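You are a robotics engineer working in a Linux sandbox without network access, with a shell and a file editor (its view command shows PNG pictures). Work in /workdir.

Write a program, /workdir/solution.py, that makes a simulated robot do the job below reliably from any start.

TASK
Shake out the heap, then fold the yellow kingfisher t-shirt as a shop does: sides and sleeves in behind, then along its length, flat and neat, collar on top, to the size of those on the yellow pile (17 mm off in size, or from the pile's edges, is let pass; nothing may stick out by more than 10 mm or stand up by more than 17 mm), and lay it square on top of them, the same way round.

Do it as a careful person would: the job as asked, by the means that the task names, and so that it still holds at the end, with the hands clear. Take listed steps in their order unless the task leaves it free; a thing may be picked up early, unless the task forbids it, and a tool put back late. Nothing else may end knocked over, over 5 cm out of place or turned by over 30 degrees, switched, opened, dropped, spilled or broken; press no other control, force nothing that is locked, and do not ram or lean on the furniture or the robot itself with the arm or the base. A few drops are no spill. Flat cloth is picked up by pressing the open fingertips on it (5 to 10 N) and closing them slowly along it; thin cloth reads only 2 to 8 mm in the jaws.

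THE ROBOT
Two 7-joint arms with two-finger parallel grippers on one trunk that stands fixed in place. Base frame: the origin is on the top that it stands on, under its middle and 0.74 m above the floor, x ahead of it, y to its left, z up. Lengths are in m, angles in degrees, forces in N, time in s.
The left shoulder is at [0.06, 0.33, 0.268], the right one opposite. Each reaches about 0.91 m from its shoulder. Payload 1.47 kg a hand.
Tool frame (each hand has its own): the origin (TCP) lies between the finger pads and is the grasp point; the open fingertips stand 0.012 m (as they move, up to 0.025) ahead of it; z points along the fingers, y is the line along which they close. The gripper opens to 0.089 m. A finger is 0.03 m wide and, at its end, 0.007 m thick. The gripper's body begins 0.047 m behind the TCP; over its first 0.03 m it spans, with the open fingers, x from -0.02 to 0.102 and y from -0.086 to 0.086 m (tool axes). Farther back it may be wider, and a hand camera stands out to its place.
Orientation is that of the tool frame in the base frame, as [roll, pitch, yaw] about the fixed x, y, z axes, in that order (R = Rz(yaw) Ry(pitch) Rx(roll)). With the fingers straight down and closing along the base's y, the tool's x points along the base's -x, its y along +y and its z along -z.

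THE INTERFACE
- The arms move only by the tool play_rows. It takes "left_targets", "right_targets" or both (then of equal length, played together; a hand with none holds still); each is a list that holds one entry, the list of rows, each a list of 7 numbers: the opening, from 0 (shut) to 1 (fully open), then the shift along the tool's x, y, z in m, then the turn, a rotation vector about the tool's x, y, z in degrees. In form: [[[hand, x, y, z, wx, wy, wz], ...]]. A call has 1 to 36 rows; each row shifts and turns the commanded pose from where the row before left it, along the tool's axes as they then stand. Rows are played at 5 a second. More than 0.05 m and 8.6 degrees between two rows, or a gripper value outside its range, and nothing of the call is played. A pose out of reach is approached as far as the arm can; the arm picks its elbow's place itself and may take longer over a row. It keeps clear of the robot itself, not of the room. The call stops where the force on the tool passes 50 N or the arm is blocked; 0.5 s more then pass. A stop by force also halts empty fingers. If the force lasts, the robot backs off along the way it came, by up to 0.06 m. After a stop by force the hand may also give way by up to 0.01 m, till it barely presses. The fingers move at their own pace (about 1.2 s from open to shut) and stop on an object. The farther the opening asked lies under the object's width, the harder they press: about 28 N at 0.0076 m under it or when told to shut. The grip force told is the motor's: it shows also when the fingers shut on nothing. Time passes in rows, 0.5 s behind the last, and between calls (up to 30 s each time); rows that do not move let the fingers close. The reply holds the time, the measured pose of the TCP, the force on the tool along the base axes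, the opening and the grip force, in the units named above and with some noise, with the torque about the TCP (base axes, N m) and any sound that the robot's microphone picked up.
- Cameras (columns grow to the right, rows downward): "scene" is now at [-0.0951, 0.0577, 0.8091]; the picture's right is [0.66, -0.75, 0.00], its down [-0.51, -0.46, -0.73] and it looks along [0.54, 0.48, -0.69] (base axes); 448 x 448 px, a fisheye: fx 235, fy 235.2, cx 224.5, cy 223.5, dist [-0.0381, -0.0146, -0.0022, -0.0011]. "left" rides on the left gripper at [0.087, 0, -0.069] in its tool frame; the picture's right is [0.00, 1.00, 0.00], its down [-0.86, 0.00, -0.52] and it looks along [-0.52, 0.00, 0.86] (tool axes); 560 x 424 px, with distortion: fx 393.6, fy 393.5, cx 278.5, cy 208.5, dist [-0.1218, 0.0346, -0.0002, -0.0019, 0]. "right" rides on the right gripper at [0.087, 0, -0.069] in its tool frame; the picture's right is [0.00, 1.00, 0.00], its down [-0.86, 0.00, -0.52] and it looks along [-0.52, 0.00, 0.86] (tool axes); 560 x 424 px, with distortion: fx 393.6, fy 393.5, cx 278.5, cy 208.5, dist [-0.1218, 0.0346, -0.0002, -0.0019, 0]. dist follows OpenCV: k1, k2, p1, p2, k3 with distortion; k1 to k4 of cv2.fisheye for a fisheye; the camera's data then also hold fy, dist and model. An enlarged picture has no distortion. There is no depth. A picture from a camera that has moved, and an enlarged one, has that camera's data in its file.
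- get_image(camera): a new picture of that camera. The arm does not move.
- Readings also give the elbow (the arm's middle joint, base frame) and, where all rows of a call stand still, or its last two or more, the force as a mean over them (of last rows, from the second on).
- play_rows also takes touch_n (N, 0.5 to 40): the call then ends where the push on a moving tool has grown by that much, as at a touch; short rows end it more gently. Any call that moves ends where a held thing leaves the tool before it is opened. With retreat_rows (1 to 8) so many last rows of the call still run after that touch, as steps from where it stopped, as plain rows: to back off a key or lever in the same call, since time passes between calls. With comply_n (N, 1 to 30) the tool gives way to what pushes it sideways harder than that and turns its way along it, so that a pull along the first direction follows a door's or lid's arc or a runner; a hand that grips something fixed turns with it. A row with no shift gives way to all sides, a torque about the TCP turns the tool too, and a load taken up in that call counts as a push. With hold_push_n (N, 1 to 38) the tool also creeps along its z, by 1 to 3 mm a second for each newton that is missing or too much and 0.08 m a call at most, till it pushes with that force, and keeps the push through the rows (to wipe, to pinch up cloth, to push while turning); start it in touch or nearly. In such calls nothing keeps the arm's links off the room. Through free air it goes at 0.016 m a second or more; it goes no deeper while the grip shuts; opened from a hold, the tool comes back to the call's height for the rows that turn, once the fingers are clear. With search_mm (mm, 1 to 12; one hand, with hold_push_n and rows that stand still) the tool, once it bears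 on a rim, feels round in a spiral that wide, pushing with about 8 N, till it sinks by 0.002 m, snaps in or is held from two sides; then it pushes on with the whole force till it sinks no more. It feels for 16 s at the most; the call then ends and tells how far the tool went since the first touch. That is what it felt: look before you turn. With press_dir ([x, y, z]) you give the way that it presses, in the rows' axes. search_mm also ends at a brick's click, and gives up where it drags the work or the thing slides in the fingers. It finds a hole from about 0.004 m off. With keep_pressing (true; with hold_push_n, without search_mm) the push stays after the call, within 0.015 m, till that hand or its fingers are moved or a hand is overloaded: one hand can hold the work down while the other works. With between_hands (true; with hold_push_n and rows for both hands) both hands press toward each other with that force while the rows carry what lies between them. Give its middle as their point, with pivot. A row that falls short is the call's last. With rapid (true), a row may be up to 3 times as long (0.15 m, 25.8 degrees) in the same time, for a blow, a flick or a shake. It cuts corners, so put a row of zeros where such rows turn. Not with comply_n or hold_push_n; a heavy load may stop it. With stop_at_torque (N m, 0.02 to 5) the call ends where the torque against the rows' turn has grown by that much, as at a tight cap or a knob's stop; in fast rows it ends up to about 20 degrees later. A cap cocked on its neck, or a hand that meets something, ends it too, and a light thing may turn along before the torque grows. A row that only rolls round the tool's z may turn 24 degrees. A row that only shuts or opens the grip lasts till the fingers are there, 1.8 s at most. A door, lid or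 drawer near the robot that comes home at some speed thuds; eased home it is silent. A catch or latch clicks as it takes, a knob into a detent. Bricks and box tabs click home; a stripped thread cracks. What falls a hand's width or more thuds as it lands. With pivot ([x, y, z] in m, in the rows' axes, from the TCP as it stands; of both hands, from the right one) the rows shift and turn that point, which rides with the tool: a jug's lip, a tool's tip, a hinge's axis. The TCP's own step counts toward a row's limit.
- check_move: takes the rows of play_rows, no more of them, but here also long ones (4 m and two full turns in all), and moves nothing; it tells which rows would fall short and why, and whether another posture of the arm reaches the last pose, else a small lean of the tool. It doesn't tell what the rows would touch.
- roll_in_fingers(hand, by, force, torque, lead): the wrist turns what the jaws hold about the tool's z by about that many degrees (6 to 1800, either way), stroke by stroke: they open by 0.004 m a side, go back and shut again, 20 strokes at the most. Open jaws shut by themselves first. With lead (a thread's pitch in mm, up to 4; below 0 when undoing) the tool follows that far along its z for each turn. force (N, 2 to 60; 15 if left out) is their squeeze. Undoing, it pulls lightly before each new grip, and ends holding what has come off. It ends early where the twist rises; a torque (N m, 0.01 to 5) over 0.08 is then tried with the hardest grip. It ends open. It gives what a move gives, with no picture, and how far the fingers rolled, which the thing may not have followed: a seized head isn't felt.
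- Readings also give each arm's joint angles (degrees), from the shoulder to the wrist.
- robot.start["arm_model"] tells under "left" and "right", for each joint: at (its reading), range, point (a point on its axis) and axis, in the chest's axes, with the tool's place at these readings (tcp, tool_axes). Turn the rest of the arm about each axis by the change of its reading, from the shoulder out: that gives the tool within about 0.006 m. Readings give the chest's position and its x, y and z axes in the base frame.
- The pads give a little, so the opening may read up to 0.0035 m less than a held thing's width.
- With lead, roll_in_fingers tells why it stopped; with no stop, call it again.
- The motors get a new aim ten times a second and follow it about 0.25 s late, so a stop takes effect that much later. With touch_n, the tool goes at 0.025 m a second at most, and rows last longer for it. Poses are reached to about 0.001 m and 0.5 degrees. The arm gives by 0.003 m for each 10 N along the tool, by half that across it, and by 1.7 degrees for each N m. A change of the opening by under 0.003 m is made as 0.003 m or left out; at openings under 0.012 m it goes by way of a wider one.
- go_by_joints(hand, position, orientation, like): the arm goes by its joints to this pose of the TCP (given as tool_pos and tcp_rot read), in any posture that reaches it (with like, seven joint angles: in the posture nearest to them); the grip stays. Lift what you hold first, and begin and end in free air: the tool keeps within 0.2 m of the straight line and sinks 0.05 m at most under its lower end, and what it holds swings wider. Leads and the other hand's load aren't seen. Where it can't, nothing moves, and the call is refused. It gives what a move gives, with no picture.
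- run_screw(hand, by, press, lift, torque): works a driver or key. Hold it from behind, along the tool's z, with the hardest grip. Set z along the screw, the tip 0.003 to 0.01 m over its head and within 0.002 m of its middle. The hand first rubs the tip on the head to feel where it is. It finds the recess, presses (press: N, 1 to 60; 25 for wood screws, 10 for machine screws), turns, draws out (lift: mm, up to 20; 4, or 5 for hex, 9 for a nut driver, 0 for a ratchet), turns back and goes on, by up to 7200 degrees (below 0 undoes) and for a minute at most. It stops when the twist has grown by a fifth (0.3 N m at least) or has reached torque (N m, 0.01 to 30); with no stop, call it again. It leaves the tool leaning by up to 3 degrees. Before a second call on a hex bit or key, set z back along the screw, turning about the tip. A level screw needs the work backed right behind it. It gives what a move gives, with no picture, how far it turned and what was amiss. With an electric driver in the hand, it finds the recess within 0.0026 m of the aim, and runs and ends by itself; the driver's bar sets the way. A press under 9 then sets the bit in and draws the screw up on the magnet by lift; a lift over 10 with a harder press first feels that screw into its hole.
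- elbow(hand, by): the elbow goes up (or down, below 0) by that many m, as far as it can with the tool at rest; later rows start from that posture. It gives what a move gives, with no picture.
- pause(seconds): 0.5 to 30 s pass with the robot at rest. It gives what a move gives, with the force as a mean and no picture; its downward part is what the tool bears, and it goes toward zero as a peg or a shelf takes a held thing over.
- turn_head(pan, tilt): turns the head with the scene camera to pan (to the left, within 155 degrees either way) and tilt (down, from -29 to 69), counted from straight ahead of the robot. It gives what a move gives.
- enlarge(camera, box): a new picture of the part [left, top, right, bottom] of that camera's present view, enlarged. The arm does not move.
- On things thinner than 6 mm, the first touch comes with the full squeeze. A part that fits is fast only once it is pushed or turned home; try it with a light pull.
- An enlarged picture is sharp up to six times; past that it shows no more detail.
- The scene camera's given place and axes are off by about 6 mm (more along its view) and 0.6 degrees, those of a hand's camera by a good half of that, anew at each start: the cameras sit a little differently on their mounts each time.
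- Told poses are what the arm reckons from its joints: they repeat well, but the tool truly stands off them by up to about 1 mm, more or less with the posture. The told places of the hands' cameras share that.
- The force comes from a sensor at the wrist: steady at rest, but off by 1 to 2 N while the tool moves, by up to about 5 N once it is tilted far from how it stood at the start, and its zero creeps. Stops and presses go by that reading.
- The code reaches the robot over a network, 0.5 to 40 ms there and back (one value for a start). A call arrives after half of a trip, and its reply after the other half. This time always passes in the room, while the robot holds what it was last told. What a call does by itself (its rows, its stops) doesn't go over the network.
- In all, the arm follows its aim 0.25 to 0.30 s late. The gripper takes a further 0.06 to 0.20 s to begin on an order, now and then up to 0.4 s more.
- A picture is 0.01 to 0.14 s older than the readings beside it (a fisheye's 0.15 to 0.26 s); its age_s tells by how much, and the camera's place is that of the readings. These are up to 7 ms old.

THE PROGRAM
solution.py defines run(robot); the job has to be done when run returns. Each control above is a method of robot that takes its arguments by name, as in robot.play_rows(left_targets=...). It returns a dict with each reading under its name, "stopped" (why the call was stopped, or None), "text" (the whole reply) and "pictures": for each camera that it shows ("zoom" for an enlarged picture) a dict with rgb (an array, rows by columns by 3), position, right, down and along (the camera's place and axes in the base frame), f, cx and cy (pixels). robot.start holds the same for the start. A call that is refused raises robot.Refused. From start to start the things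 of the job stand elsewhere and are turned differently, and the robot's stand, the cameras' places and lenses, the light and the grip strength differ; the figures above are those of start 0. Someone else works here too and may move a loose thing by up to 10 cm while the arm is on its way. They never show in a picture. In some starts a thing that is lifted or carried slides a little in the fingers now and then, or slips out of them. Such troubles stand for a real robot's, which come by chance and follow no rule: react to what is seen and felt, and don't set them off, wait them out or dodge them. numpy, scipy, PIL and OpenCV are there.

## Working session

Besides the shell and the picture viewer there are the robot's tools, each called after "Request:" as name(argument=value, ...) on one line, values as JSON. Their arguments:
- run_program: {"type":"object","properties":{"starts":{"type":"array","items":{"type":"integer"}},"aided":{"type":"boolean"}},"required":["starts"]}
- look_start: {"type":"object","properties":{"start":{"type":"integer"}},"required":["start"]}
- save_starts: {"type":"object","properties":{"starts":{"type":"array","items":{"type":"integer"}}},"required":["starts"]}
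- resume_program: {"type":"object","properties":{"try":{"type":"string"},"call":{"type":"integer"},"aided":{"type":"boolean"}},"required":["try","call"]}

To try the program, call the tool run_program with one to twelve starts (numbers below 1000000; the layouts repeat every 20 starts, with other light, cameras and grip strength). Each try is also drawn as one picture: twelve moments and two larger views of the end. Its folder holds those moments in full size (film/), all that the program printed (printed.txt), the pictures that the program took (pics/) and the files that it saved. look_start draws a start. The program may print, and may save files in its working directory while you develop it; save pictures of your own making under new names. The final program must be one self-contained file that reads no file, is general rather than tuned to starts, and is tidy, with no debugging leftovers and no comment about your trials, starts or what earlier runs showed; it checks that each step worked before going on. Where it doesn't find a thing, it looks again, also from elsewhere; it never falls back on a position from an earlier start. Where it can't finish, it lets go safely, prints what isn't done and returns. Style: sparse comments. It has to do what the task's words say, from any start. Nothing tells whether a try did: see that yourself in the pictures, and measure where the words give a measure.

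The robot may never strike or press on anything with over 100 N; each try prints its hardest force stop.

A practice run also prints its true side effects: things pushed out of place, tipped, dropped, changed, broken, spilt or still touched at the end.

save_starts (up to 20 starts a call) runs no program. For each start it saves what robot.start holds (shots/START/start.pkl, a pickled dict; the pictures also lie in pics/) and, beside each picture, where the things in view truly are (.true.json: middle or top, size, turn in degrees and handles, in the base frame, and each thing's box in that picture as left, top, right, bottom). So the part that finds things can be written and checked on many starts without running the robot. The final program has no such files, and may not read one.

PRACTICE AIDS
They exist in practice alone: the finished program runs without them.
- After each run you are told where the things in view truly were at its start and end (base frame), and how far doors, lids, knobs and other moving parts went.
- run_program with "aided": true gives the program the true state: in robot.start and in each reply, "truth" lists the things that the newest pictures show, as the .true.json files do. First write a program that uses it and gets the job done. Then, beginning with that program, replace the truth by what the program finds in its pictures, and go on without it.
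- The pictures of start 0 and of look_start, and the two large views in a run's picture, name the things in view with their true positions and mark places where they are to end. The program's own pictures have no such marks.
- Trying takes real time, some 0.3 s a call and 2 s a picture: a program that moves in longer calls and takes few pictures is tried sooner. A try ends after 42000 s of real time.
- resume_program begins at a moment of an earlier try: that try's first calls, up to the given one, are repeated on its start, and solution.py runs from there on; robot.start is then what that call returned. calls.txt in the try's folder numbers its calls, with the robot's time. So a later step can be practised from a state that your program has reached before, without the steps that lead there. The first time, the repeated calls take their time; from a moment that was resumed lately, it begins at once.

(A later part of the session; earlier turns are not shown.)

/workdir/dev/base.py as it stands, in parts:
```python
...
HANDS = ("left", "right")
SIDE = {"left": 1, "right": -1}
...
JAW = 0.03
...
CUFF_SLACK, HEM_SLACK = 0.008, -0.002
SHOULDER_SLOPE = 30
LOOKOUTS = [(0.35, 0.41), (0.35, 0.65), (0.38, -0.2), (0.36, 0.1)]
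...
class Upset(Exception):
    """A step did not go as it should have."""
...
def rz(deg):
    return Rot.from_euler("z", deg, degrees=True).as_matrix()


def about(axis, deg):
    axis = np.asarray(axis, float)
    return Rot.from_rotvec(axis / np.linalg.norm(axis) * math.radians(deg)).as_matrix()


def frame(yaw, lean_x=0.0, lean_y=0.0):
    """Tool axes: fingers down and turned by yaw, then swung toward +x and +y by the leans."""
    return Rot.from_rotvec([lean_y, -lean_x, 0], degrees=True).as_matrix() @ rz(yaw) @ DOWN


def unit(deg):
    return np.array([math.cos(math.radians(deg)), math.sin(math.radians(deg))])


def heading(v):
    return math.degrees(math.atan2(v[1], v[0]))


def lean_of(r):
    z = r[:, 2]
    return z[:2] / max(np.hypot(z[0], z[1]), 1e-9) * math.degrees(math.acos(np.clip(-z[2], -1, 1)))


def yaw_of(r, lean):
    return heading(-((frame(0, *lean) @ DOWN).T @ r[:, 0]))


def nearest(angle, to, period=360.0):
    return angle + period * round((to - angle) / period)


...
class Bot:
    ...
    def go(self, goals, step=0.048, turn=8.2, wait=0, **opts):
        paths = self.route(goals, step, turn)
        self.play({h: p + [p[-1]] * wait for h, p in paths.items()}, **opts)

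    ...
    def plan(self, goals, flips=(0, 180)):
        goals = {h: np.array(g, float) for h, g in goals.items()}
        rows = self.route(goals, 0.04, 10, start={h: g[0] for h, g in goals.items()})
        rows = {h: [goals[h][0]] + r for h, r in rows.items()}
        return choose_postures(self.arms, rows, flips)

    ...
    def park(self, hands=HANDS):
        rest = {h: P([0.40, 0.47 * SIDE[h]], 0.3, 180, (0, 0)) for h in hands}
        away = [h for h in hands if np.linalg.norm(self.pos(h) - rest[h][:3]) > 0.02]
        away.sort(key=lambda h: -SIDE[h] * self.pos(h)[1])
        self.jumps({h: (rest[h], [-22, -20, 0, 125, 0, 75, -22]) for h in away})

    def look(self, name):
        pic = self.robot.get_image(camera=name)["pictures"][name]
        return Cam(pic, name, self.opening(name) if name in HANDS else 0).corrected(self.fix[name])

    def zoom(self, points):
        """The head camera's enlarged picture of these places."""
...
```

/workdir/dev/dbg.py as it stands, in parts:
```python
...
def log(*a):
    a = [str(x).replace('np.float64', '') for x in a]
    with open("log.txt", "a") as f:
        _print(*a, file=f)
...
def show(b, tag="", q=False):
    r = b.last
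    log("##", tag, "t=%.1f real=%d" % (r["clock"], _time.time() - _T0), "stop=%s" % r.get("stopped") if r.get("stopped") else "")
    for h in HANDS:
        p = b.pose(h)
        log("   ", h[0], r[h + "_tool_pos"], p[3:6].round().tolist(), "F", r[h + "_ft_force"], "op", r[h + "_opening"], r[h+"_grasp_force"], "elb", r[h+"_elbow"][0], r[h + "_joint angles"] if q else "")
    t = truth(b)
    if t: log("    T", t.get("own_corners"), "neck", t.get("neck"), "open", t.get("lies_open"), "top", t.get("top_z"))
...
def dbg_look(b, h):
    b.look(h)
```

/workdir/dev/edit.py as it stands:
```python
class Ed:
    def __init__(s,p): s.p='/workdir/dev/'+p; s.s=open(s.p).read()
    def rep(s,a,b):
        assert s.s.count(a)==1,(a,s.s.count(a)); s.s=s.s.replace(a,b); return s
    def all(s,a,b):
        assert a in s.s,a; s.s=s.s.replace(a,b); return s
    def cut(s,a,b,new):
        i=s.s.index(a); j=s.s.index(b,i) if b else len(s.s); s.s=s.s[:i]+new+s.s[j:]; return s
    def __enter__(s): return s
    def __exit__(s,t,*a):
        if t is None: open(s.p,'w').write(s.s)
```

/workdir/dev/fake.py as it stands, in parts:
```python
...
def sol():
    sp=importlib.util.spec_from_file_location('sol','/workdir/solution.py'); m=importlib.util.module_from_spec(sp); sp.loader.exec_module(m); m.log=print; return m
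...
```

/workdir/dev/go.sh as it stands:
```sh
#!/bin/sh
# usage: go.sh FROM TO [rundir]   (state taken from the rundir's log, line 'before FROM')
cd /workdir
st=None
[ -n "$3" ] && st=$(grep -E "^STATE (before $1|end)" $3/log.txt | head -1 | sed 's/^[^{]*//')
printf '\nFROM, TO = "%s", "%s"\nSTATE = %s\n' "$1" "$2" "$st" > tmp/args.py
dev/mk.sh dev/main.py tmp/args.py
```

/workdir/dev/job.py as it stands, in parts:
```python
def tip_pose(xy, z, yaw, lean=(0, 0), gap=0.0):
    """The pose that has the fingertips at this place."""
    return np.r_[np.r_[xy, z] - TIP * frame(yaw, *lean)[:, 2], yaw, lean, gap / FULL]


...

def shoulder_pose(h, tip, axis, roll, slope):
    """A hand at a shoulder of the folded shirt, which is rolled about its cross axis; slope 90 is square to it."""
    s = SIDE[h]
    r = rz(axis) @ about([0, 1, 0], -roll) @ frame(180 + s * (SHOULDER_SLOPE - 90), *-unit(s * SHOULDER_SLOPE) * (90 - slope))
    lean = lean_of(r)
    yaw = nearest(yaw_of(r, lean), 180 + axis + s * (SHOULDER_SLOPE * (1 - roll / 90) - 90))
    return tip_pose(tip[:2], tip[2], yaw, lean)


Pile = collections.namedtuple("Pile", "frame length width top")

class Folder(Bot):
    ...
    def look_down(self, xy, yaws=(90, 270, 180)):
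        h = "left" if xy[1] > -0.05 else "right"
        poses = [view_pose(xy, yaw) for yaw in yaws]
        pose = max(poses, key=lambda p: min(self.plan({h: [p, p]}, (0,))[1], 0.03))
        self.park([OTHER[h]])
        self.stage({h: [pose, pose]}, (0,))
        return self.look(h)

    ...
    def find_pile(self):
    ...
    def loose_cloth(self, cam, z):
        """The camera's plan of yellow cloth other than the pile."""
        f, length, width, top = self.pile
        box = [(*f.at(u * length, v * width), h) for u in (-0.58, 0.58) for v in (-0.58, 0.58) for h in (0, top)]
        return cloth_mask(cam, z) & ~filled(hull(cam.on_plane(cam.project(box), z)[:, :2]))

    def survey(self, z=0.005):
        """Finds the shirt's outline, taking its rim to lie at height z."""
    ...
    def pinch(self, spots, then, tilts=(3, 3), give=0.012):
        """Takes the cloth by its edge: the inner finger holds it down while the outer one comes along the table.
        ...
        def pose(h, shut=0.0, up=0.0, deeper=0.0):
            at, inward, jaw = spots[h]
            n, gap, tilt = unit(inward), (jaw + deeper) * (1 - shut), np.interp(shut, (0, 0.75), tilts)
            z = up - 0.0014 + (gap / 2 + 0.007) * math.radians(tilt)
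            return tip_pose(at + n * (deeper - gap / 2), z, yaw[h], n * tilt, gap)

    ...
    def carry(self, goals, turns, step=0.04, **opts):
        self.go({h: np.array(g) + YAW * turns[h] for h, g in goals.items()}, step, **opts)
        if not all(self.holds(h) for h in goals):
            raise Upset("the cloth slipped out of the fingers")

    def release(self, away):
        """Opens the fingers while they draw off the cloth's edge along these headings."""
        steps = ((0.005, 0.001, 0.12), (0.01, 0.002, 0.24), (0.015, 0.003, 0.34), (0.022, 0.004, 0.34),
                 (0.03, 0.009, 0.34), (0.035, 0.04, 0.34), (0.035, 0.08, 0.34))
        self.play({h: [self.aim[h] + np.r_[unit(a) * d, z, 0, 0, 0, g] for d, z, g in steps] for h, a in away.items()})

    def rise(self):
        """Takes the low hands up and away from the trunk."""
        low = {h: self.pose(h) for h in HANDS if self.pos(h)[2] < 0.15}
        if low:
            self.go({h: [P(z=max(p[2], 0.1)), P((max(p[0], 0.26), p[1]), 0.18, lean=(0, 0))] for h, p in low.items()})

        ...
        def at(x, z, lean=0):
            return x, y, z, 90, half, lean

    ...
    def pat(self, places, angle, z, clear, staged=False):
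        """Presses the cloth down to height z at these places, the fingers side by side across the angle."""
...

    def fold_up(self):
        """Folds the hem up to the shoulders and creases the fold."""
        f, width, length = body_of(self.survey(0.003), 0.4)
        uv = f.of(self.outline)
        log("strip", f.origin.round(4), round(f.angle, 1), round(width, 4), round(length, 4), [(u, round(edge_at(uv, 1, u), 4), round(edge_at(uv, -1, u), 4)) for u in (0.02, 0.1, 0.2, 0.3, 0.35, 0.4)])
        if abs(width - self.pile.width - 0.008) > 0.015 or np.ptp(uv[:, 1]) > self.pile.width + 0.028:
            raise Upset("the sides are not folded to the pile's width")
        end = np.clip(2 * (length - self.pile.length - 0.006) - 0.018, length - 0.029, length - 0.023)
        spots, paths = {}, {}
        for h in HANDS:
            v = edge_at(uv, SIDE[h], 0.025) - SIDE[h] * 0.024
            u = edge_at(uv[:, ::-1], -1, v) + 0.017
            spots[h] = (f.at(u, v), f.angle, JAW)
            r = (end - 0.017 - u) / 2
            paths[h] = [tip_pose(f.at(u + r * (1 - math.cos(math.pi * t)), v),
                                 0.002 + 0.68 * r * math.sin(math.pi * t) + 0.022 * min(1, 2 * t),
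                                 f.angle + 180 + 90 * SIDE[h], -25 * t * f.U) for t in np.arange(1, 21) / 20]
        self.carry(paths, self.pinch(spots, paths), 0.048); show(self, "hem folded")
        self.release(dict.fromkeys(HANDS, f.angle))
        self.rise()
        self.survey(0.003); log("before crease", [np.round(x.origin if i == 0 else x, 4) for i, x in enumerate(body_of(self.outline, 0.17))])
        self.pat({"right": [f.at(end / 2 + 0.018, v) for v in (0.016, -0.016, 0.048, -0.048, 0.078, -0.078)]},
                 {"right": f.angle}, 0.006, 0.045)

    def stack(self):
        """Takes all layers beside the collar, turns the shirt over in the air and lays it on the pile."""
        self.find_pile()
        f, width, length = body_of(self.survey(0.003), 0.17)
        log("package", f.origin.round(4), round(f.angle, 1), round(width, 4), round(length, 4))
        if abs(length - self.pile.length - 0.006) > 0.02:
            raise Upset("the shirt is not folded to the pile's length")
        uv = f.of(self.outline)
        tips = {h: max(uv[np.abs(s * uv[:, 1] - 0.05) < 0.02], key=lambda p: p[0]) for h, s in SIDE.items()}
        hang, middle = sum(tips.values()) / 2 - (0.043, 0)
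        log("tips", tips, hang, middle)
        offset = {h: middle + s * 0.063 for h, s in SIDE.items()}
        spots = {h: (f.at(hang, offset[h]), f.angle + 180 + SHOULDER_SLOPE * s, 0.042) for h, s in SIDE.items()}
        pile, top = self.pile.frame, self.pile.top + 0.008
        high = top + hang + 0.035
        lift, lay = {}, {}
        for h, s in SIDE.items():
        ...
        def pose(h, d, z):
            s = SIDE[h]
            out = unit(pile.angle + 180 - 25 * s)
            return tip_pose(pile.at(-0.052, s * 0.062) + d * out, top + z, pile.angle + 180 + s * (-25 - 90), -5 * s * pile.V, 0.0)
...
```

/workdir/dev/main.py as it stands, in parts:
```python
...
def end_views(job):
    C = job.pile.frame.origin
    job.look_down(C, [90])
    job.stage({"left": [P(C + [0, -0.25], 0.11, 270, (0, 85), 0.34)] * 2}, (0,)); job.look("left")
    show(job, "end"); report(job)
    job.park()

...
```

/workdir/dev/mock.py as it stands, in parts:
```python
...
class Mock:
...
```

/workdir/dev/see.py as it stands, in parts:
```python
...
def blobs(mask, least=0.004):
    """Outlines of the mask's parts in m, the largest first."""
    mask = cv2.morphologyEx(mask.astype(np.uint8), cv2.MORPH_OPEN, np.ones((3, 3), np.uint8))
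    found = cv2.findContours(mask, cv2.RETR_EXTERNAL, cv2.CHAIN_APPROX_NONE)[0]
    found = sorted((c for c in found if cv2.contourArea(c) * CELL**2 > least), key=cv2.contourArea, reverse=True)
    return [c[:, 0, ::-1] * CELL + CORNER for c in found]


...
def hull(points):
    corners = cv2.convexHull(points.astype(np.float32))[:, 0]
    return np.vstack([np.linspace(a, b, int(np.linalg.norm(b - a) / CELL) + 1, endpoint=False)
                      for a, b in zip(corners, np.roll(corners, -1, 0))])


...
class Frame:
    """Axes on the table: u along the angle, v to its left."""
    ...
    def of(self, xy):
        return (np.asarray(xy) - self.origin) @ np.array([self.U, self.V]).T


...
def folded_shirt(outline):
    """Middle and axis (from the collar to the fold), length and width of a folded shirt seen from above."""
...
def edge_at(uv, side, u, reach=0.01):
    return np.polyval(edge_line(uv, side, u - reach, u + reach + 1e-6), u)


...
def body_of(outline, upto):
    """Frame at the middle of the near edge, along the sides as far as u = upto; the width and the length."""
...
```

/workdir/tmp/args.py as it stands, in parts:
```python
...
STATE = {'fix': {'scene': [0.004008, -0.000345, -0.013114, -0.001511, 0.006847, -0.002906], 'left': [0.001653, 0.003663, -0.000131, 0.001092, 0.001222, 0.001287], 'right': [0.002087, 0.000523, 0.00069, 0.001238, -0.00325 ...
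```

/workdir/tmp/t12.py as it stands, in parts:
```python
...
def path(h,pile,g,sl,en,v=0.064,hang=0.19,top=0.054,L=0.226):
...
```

View /workdir/tmp/m.jpg

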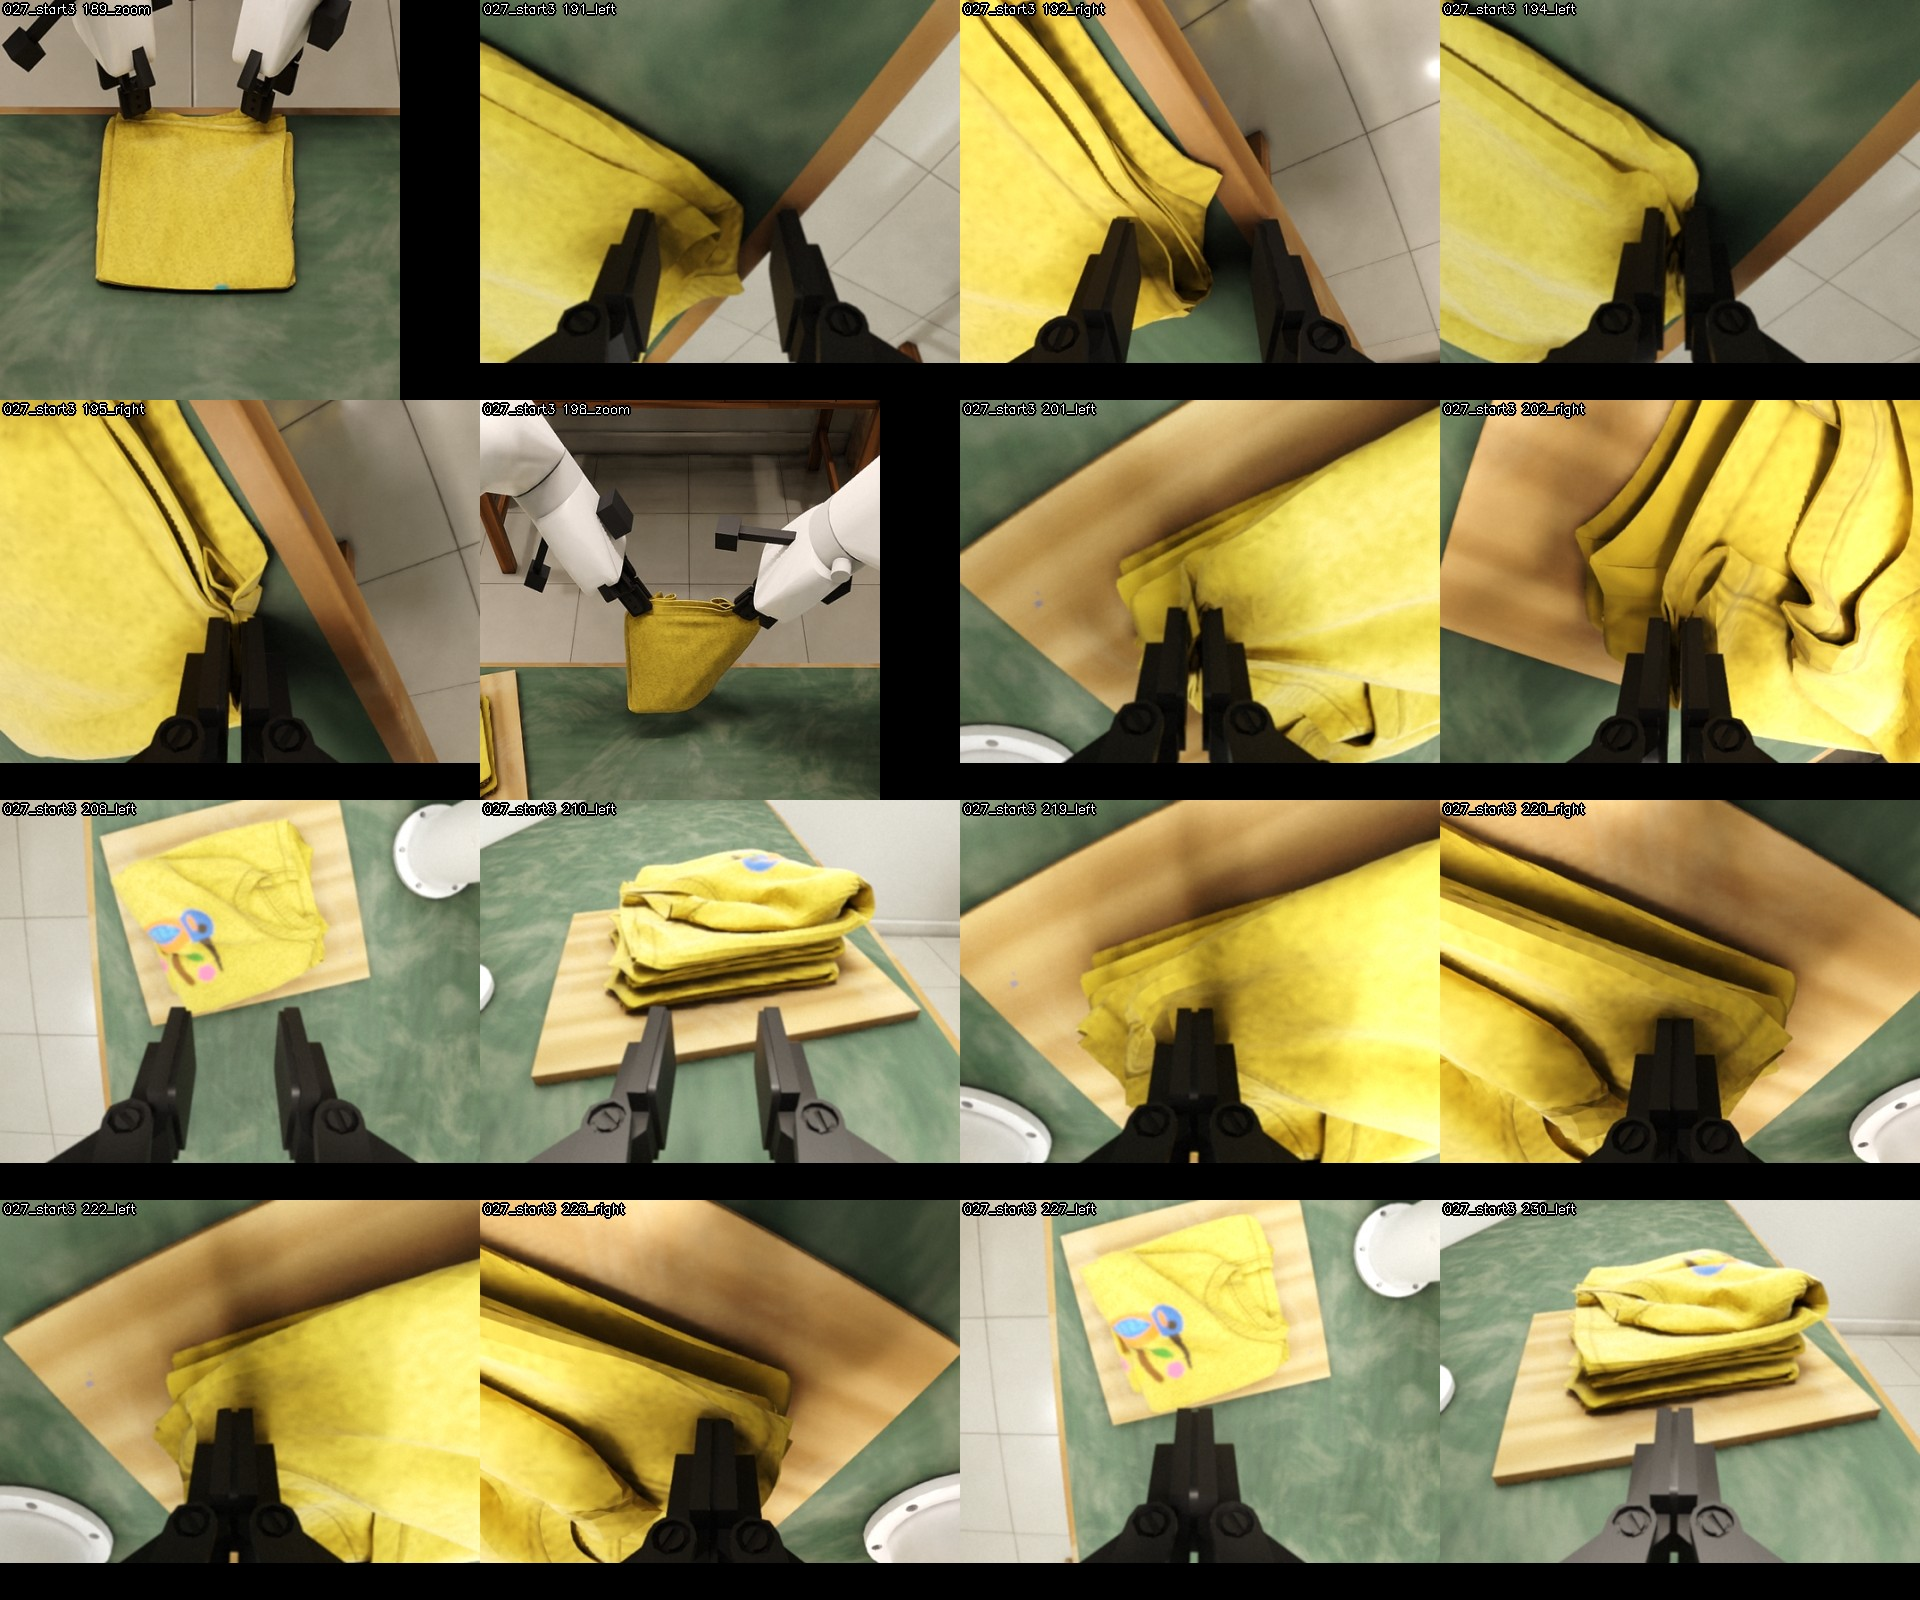

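```bash
cd /workdir && cp dev/job.py tmp/job_027.py
python3 - <<'EOF'
import sys; sys.path.insert(0,'dev')
from edit import Ed
with Ed('job.py') as e:
    e.cut('def shoulder_pose','Pile = collections','''def shoulder_pose(h, tip, axis, hang):
    """A hand at a shoulder of the folded shirt, which lies along the axis (hang 0) or hangs (hang 1)."""
    s = SIDE[h]
    slope = 76 - hang**0.7 * (76 if h == "left" else 96)
    r = rz(axis) @ about([0, 1, 0], 85 * hang) @ frame(90 * s - s * SHOULDER_SLOPE, *unit(-s * SHOULDER_SLOPE) * (90 - slope))
    lean = lean_of(r)
    return tip_pose(tip[:2], tip[2], nearest(yaw_of(r, lean), 180 + axis - s * (90 + SHOULDER_SLOPE * (1 - hang))), lean)


''')
    e.cut('    def fold_up(self):',None,'''    def fold_up(self):
        """Draws the shirt out by its shoulders, folds them back onto the hem and creases the fold."""
        f, width, length = body_of(self.survey(0.003), 0.4)
        uv = f.of(self.outline)
        log("strip", f.origin.round(4), round(f.angle, 1), round(width, 4), round(length, 4), [(u, round(edge_at(uv, 1, u), 4), round(edge_at(uv, -1, u), 4)) for u in (0.02, 0.1, 0.2, 0.3, 0.35, 0.4)])
        if abs(width - self.pile.width - 0.008) > 0.015 or np.ptp(uv[:, 1]) > self.pile.width + 0.028:
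            raise Upset("the sides are not folded to the pile's width")
        beyond = np.clip(2 * (self.pile.length + 0.008) + 0.009 - length, 0.016, 0.024)
        held = {}
        for h, s in SIDE.items():
            v = edge_at(uv, s, length - 0.06) - s * 0.023
            held[h] = np.array([edge_at(uv[:, ::-1], 1, v) - 0.022, v])
        log("held", held, beyond)

        def poses(g, stations):
            return {h: [tip_pose(g.at(length - u - back, v), z, g.angle + 180 + 90 * SIDE[h], lean * g.U) for back, z, lean in stations]
                    for h, (u, v) in held.items()}

        out = 0.23 - f.origin[0]
        g = Frame(f.at(out, 0), f.angle)
        draw = {h: [tip_pose(f.at(u + ahead, v), z, f.angle + 180 + 90 * SIDE[h], lean * f.U) for ahead, z, lean in
                    ((0.01, 0.02, -3), (out, 0.04, -10), (out - 0.03, 0.075, 0), (out - 0.1, 0.09, 5), (out - 0.25, 0.08, 10))]
                for h, (u, v) in held.items()}
        last = ((beyond - 0.05, 0.06, 15), (beyond - 0.012, 0.035, 20), (beyond, 0.02, 20))
        turns = self.pinch({h: (f.at(*held[h]), f.angle + 180, JAW + 0.003) for h in HANDS},
                           {h: draw[h] + poses(g, last)[h] for h in HANDS})
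        self.carry({h: d[:2] for h, d in draw.items()}, turns); show(self, "drawn")
        self.zoom([(x, y, 0) for x in (0.2, 0.7) for y in (-0.15, 0.15)])
        self.carry({h: d[2:] for h, d in draw.items()}, turns); show(self, "half")
        found = blobs(self.loose_cloth(self.zoom([(*g.at(u, v), 0) for u in (-0.06, 0.2) for v in (-0.14, 0.14)]), 0.005))
        uv = g.of(found[0])
        ends = [g.at(edge_at(uv[:, ::-1], -1, 0.06 * s, 0.02), edge_at(uv, s, uv[:, 0].min() + 0.035)) for s in (1, -1)]
        g = Frame(np.mean(ends, 0), (g.angle + heading(ends[0] - ends[1]) - 90) / 2)
        log("hem now", g.origin, g.angle, ends)
        self.carry(poses(g, last), turns); show(self, "collar folded")
        for h in HANDS: dbg_look(self, h)
        self.release(dict.fromkeys(HANDS, g.angle + 180))
        self.rise()
        self.survey(0.012); log("before crease", [np.round(x.origin if i == 0 else x, 4) for i, x in enumerate(body_of(self.outline, 0.17))])
        self.pat({"right": [g.at((length - beyond) / 2 - 0.02, v) for v in (0.016, -0.016, 0.048, -0.048, 0.078, -0.078)]},
                 {"right": g.angle}, 0.006, 0.045)
        self.hem = g

    def stack(self):
        """Takes all layers beside the collar and lays the shirt on the pile."""
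        self.find_pile()
        self.survey(0.01)
        self.look_down(self.outline.mean(0)); self.park()
        f, length, width = folded_shirt(hull(self.outline))
        log("package", f.origin.round(4), round(f.angle, 1), round(width, 4), round(length, 4), "hem", f.of(self.hem.origin))
        if abs(length - self.pile.length - 0.006) > 0.02:
            raise Upset("the shirt is not folded to the pile's length")
        line = f.of(self.hem.origin)[0] + 0.027
        hang, half = length / 2 - line, 0.066
        spots = {h: (f.at(line, s * half), f.angle - SHOULDER_SLOPE * s, 0.044) for h, s in SIDE.items()}
        pile, top = self.pile.frame, self.pile.top + 0.007

        def lay(h, g, z):
            poses = [shoulder_pose(h, (*g.at(length / 2, SIDE[h] * half), top + hang + 0.035), g.angle, 1)]
            for t in np.arange(13) / 12:
                back, up = np.abs(unit(90 - 90 * t)) ** 1.2
                tip = (*g.at(length / 2 - hang * back, SIDE[h] * half), z + 0.007 + (hang - 0.012) * up)
                poses.append(shoulder_pose(h, tip, g.angle, 1 - t))
            return poses

        lift = {h: lay(h, f, 0)[-2::-2] for h in HANDS}
        down = {h: lay(h, pile, top) for h in HANDS}
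        turns = self.pinch(spots, {h: lift[h] + down[h][::3] for h in HANDS}, (8, 14), 0.003)
        for h in HANDS: dbg_look(self, h)
        self.carry(lift, turns, 0.04); show(self, "lifted")
        self.zoom([(0.45, y, z) for y in (-0.2, 0.2) for z in (0, 0.35)])
        self.carry({h: down[h][:1] for h in HANDS}, turns, 0.03, wait=2)
        self.carry(down, turns, 0.03); show(self, "laid", True)
        for h in HANDS: dbg_look(self, h)
        self.release({h: pile.angle + 180 - SHOULDER_SLOPE * s for h, s in SIDE.items()}); show(self, "released")
        self.go({"left": P(pile.at(0, 0.1), 0.25, lean=(0, 0)), "right": P((0.4, 0.05), 0.25, lean=(0, 0))})
        end_views(self)

    def smooth(self):
        pile, top = self.pile.frame, self.pile.top + 0.007
        places = [(-0.075, v) for v in (0.066, 0.035, -0.035, -0.066)]
        self.pat({"left": [pile.at(*p) for p in places]}, {"left": pile.angle}, top + 0.008, top + 0.04)
''')
with Ed('base.py') as e:
    e.rep('SHOULDER_SLOPE = 30','SHOULDER_SLOPE = 27')
EOF
dev/go.sh up views runs/024_start3
cat > tmp/t14.py <<'EOF'
import sys; sys.path.insert(0,'/workdir/dev')
from mock import *
m=fake.sol(); m.show=lambda b,t='',q=0: print('##',t,round(b.last['clock'],1),[b.pose(h).round(3).tolist() for h in m.HANDS]); m.dbg_look=lambda b,h:0; m.end_views=lambda j:0
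r=Mock(); j=m.Folder(r); j.fix={k:np.array(v) for k,v in m.STATE['fix'].items()}
P='runs/024_start3/pics/'
r.scene=P+'149_scene.png'; j.head=j.look('scene'); r.hand=[P+'166_left.png']
o,a,*rest=m.STATE['pile']; j.pile=m.Pile(m.Frame(o,a),*rest); j.find_pile=lambda:0; j.has_moved=lambda:0
r.scene=P+'150_zoom.png'; j.fold_up()
j.hem=m.Frame((0.23,-0.01),-2); j.look_down=lambda *a:0
m.folded_shirt=lambda o:(m.Frame((0.323,-0.013),-2),0.229,0.195)
for o,a in (((0.34,0.417),14),((0.334,0.39),-9),((0.365,0.43),-9),((0.365,0.43),12)):
    j.pile=j.pile._replace(frame=m.Frame(o,a)); j.stack(); j.smooth()
EOF
python3 tmp/t14.py 2>&1 | sed 's/np.float64//g' | cut -c1-220
```

```text
## survey 0 [[0.4, 0.47, 0.3, 180.0, -0.0, -0.0, 1.0], [0.4, -0.47, 0.3, 180.0, -0.0, -0.0, 1.0]]
strip [ 0.1072 -0.004 ] -2.6 0.1928 0.4444 [(0.02, (0.0921), (-0.0925)), (0.1, (0.095), (-0.094)), (0.2, (0.0952), (-0.0994)), (0.3, (0.0992), (-0.0982)), (0.35, (0.1), (-0.0993)), (0.4, (0.0989), (-0.0997))]
held {'left': array([0.41212819, 0.07683404]), 'right': array([ 0.40499604, -0.07660368])} 0.022466858884849394
stage room 0.015 {'left': ([-13.0, 29.0, 50.0, 103.0, -26.0, 60.0, 134.0], (0.0)), 'right': ([-19.0, 21.0, 50.0, 112.0, -20.0, 56.0, 133.0], (0.0))}
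## pressed 2.4 [[0.54, 0.053, 0.025, 267.409, -2.997, 0.136, 0.372], [0.526, -0.1, 0.025, 87.409, -2.997, 0.136, 0.372]]
## shut 4.7 [[0.524, 0.054, 0.021, 267.409, -2.997, 0.136, 0.0], [0.51, -0.099, 0.021, 87.409, -2.997, 0.136, 0.0]]
## drawn 6.0 [[0.649, 0.048, 0.065, 267.409, -9.99, 0.452, 0.0], [0.635, -0.105, 0.065, 87.409, -9.99, 0.452, 0.0]]
## half 8.1 [[0.391, 0.06, 0.105, 267.409, 9.99, -0.452, 0.0], [0.377, -0.093, 0.105, 87.409, 9.99, -0.452, 0.0]]
hem now [ 0.10705939 -0.00416849] -2.1334588715472904 [array([0.10977482, 0.08863927]), array([ 0.10434396, -0.09697624])]
## collar folded 10.4 [[0.111, 0.073, 0.043, 267.867, 19.986, -0.745, 0.0], [0.113, -0.081, 0.043, 87.867, 19.986, -0.745, 0.0]]
## survey 14.0 [[0.4, 0.47, 0.3, 180.0, -0.0, -0.0, 0.34], [0.4, -0.47, 0.3, 180.0, -0.0, -0.0, 0.34]]
before crease [array([ 0.105 , -0.0033]), (0.1862), (0.4399)]
stage room 0.041 {'right': ([55.0, -5.0, 0.0, 136.0, -0.0, 49.0, 57.0], (0.0))}
## patted 23.7 [[0.4, 0.47, 0.3, 180.0, -0.0, -0.0, 0.34], [0.295, -0.089, 0.156, 177.867, -0.0, -0.0, 0.158]]
## survey 23.7 [[0.4, 0.47, 0.3, 180.0, -0.0, -0.0, 0.34], [0.4, -0.47, 0.3, 180.0, -0.0, -0.0, 0.158]]
package [ 0.323 -0.013] -2 0.195 0.229 hem [-0.09304805 -0.00024748]
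stage room -0.016 {'left': ([5.0, -37.0, 50.0, 152.0, 33.0, 58.0, 91.0], (180.0)), 'right': ([30.0, -31.0, 25.0, 157.0, 16.0, 53.0, -73.0], (0.0))}
## pressed 26.1 [[0.237, 0.068, 0.027, 241.0, 6.997, -3.878, 0.496], [0.232, -0.087, 0.027, 295.0, 7.25, 3.381, 0.496]]
## shut 28.4 [[0.254, 0.058, 0.022, 241.0, 12.245, -6.787, 0.0], [0.249, -0.079, 0.022, 295.0, 12.688, 5.917, 0.0]]
## lifted 31.9 [[0.438, 0.06, 0.292, 266.799, 3.678, -27.177, 0.0], [0.424, -0.093, 0.29, 264.323, 26.279, 25.272, 0.0]]
## laid 39.7 [[0.254, 0.466, 0.085, 257.0, 13.641, -3.149, 0.0], [0.287, 0.333, 0.085, 311.0, 10.566, 9.185, 0.0]]
## released 41.6 [[0.22, 0.474, 0.165, 257.0, 13.641, -3.149, 0.34], [0.261, 0.31, 0.165, 311.0, 10.566, 9.185, 0.34]]
stage room 0.005 {'left': ([-65.0, -55.0, 25.0, 159.0, 21.0, 75.0, -42.0], (0.0))}
## patted 49.3 [[0.283, 0.335, 0.212, 194.0, 0.0, -0.0, 0.158], [0.4, 0.05, 0.25, 311.0, 0.0, -0.0, 0.34]]
## survey 49.3 [[0.4, 0.47, 0.3, 180.0, -0.0, -0.0, 0.158], [0.4, -0.47, 0.3, 180.0, -0.0, -0.0, 0.34]]
package [ 0.323 -0.013] -2 0.195 0.229 hem [-0.09304805 -0.00024748]
stage room -0.016 {'left': ([5.0, -37.0, 50.0, 152.0, 33.0, 58.0, 91.0], (180.0)), 'right': ([30.0, -31.0, 25.0, 157.0, 16.0, 53.0, -73.0], (0.0))}
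## pressed 51.7 [[0.237, 0.068, 0.027, 241.0, 6.997, -3.878, 0.496], [0.232, -0.087, 0.027, 295.0, 7.25, 3.381, 0.496]]
## shut 54.0 [[0.254, 0.058, 0.022, 241.0, 12.245, -6.787, 0.0], [0.249, -0.079, 0.022, 295.0, 12.688, 5.917, 0.0]]
## lifted 57.5 [[0.438, 0.06, 0.292, 266.799, 3.678, -27.177, 0.0], [0.424, -0.093, 0.29, 264.323, 26.279, 25.272, 0.0]]
## laid 64.9 [[0.274, 0.469, 0.085, 234.0, 11.326, -8.229, 0.0], [0.253, 0.333, 0.085, 288.0, 13.315, 4.326, 0.0]]
## released 66.8 [[0.246, 0.49, 0.165, 234.0, 11.326, -8.229, 0.34], [0.219, 0.322, 0.165, 288.0, 13.315, 4.326, 0.34]]
stage room -0.007 {'left': ([-62.0, -50.0, 25.0, 157.0, 20.0, 72.0, -61.0], (0.0))}
## patted 74.7 [[0.25, 0.337, 0.212, 171.0, -0.0, -0.0, 0.158], [0.4, 0.05, 0.25, 288.0, 0.0, 0.0, 0.34]]
## survey 74.7 [[0.4, 0.47, 0.3, 180.0, -0.0, -0.0, 0.158], [0.4, -0.47, 0.3, 180.0, -0.0, -0.0, 0.34]]
package [ 0.323 -0.013] -2 0.195 0.229 hem [-0.09304805 -0.00024748]
stage room -0.016 {'left': ([5.0, -37.0, 50.0, 152.0, 33.0, 58.0, 91.0], (180.0)), 'right': ([30.0, -31.0, 25.0, 157.0, 16.0, 53.0, -73.0], (0.0))}
## pressed 77.1 [[0.237, 0.068, 0.027, 241.0, 6.997, -3.878, 0.496], [0.232, -0.087, 0.027, 295.0, 7.25, 3.381, 0.496]]
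## shut 79.4 [[0.254, 0.058, 0.022, 241.0, 12.245, -6.787, 0.0], [0.249, -0.079, 0.022, 295.0, 12.688, 5.917, 0.0]]
## lifted 82.9 [[0.438, 0.06, 0.292, 266.799, 3.678, -27.177, 0.0], [0.424, -0.093, 0.29, 264.323, 26.279, 25.272, 0.0]]
## laid 90.5 [[0.305, 0.509, 0.085, 234.0, 11.326, -8.229, 0.0], [0.284, 0.373, 0.085, 288.0, 13.315, 4.326, 0.0]]
## released 92.4 [[0.277, 0.53, 0.165, 234.0, 11.326, -8.229, 0.34], [0.25, 0.362, 0.165, 288.0, 13.315, 4.326, 0.34]]
stage room 0.007 {'left': ([-64.0, -37.0, 25.0, 150.0, 16.0, 65.0, -60.0], (0.0))}
## patted 100.3 [[0.281, 0.377, 0.212, 171.0, -0.0, -0.0, 0.158], [0.4, 0.05, 0.25, 288.0, -0.0, -0.0, 0.34]]
## survey 100.3 [[0.4, 0.47, 0.3, 180.0, -0.0, -0.0, 0.158], [0.4, -0.47, 0.3, 180.0, -0.0, -0.0, 0.34]]
package [ 0.323 -0.013] -2 0.195 0.229 hem [-0.09304805 -0.00024748]
stage room -0.016 {'left': ([5.0, -37.0, 50.0, 152.0, 33.0, 58.0, 91.0], (180.0)), 'right': ([30.0, -31.0, 25.0, 157.0, 16.0, 53.0, -73.0], (0.0))}
## pressed 102.7 [[0.237, 0.068, 0.027, 241.0, 6.997, -3.878, 0.496], [0.232, -0.087, 0.027, 295.0, 7.25, 3.381, 0.496]]
## shut 105.0 [[0.254, 0.058, 0.022, 241.0, 12.245, -6.787, 0.0], [0.249, -0.079, 0.022, 295.0, 12.688, 5.917, 0.0]]
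## lifted 108.5 [[0.438, 0.06, 0.292, 266.799, 3.678, -27.177, 0.0], [0.424, -0.093, 0.29, 264.323, 26.279, 25.272, 0.0]]
## laid 116.3 [[0.281, 0.482, 0.085, 255.0, 13.523, -3.623, 0.0], [0.309, 0.348, 0.085, 309.0, 10.88, 8.81, 0.0]]
## released 118.2 [[0.247, 0.491, 0.165, 255.0, 13.523, -3.623, 0.34], [0.282, 0.326, 0.165, 309.0, 10.88, 8.81, 0.34]]
stage room 0.014 {'left': ([-63.0, -46.0, 25.0, 155.0, 19.0, 70.0, -40.0], (0.0))}
## patted 125.9 [[0.305, 0.35, 0.212, 192.0, -0.0, 0.0, 0.158], [0.4, 0.05, 0.25, 309.0, 0.0, 0.0, 0.34]]
```

```bash
cd /workdir && cat > tmp/t15.py <<'EOF'
exec(open('tmp/t14.py').read().split("for o,a in")[0])
m.show=lambda *a,**k:0
G=[]
orig=j.stage
def st(goals,*a):
    G.append(goals); return orig(goals,*a)
j.stage=st; j.stack()
g=G[0]
for h in m.HANDS: print(h, j.plan({h:g[h]})[1])
for n in (2,3,5,8,10,12,15): print(n, j.plan({h:g[h][:n] for h in m.HANDS})[1],[round(j.plan({h:g[h][:n]})[1],3) for h in m.HANDS])
EOF
python3 tmp/t15.py 2>&1 | sed 's/np.float64//g' | cut -c1-200 | tail -10
```

```text
stage room -0.016 {'left': ([5.0, -37.0, 50.0, 152.0, 33.0, 58.0, 91.0], (180.0)), 'right': ([30.0, -31.0, 25.0, 157.0, 16.0, 53.0, -73.0], (0.0))}
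left -0.01608355136058667
right -0.0158817479609472
2 0.02396763784382955 [(0.029), (0.024)]
3 0.017094504889899713 [(0.026), (0.022)]
5 -0.00902735247438798 [(0.004), (0.012)]
8 -0.0157965770474353 [(0.004), (0.011)]
10 -0.0157965770474353 [(0.004), (0.011)]
12 -0.01587485701002693 [(0.004), (-0.016)]
15 -0.016102520467069354 [(-0.016), (-0.016)]
```

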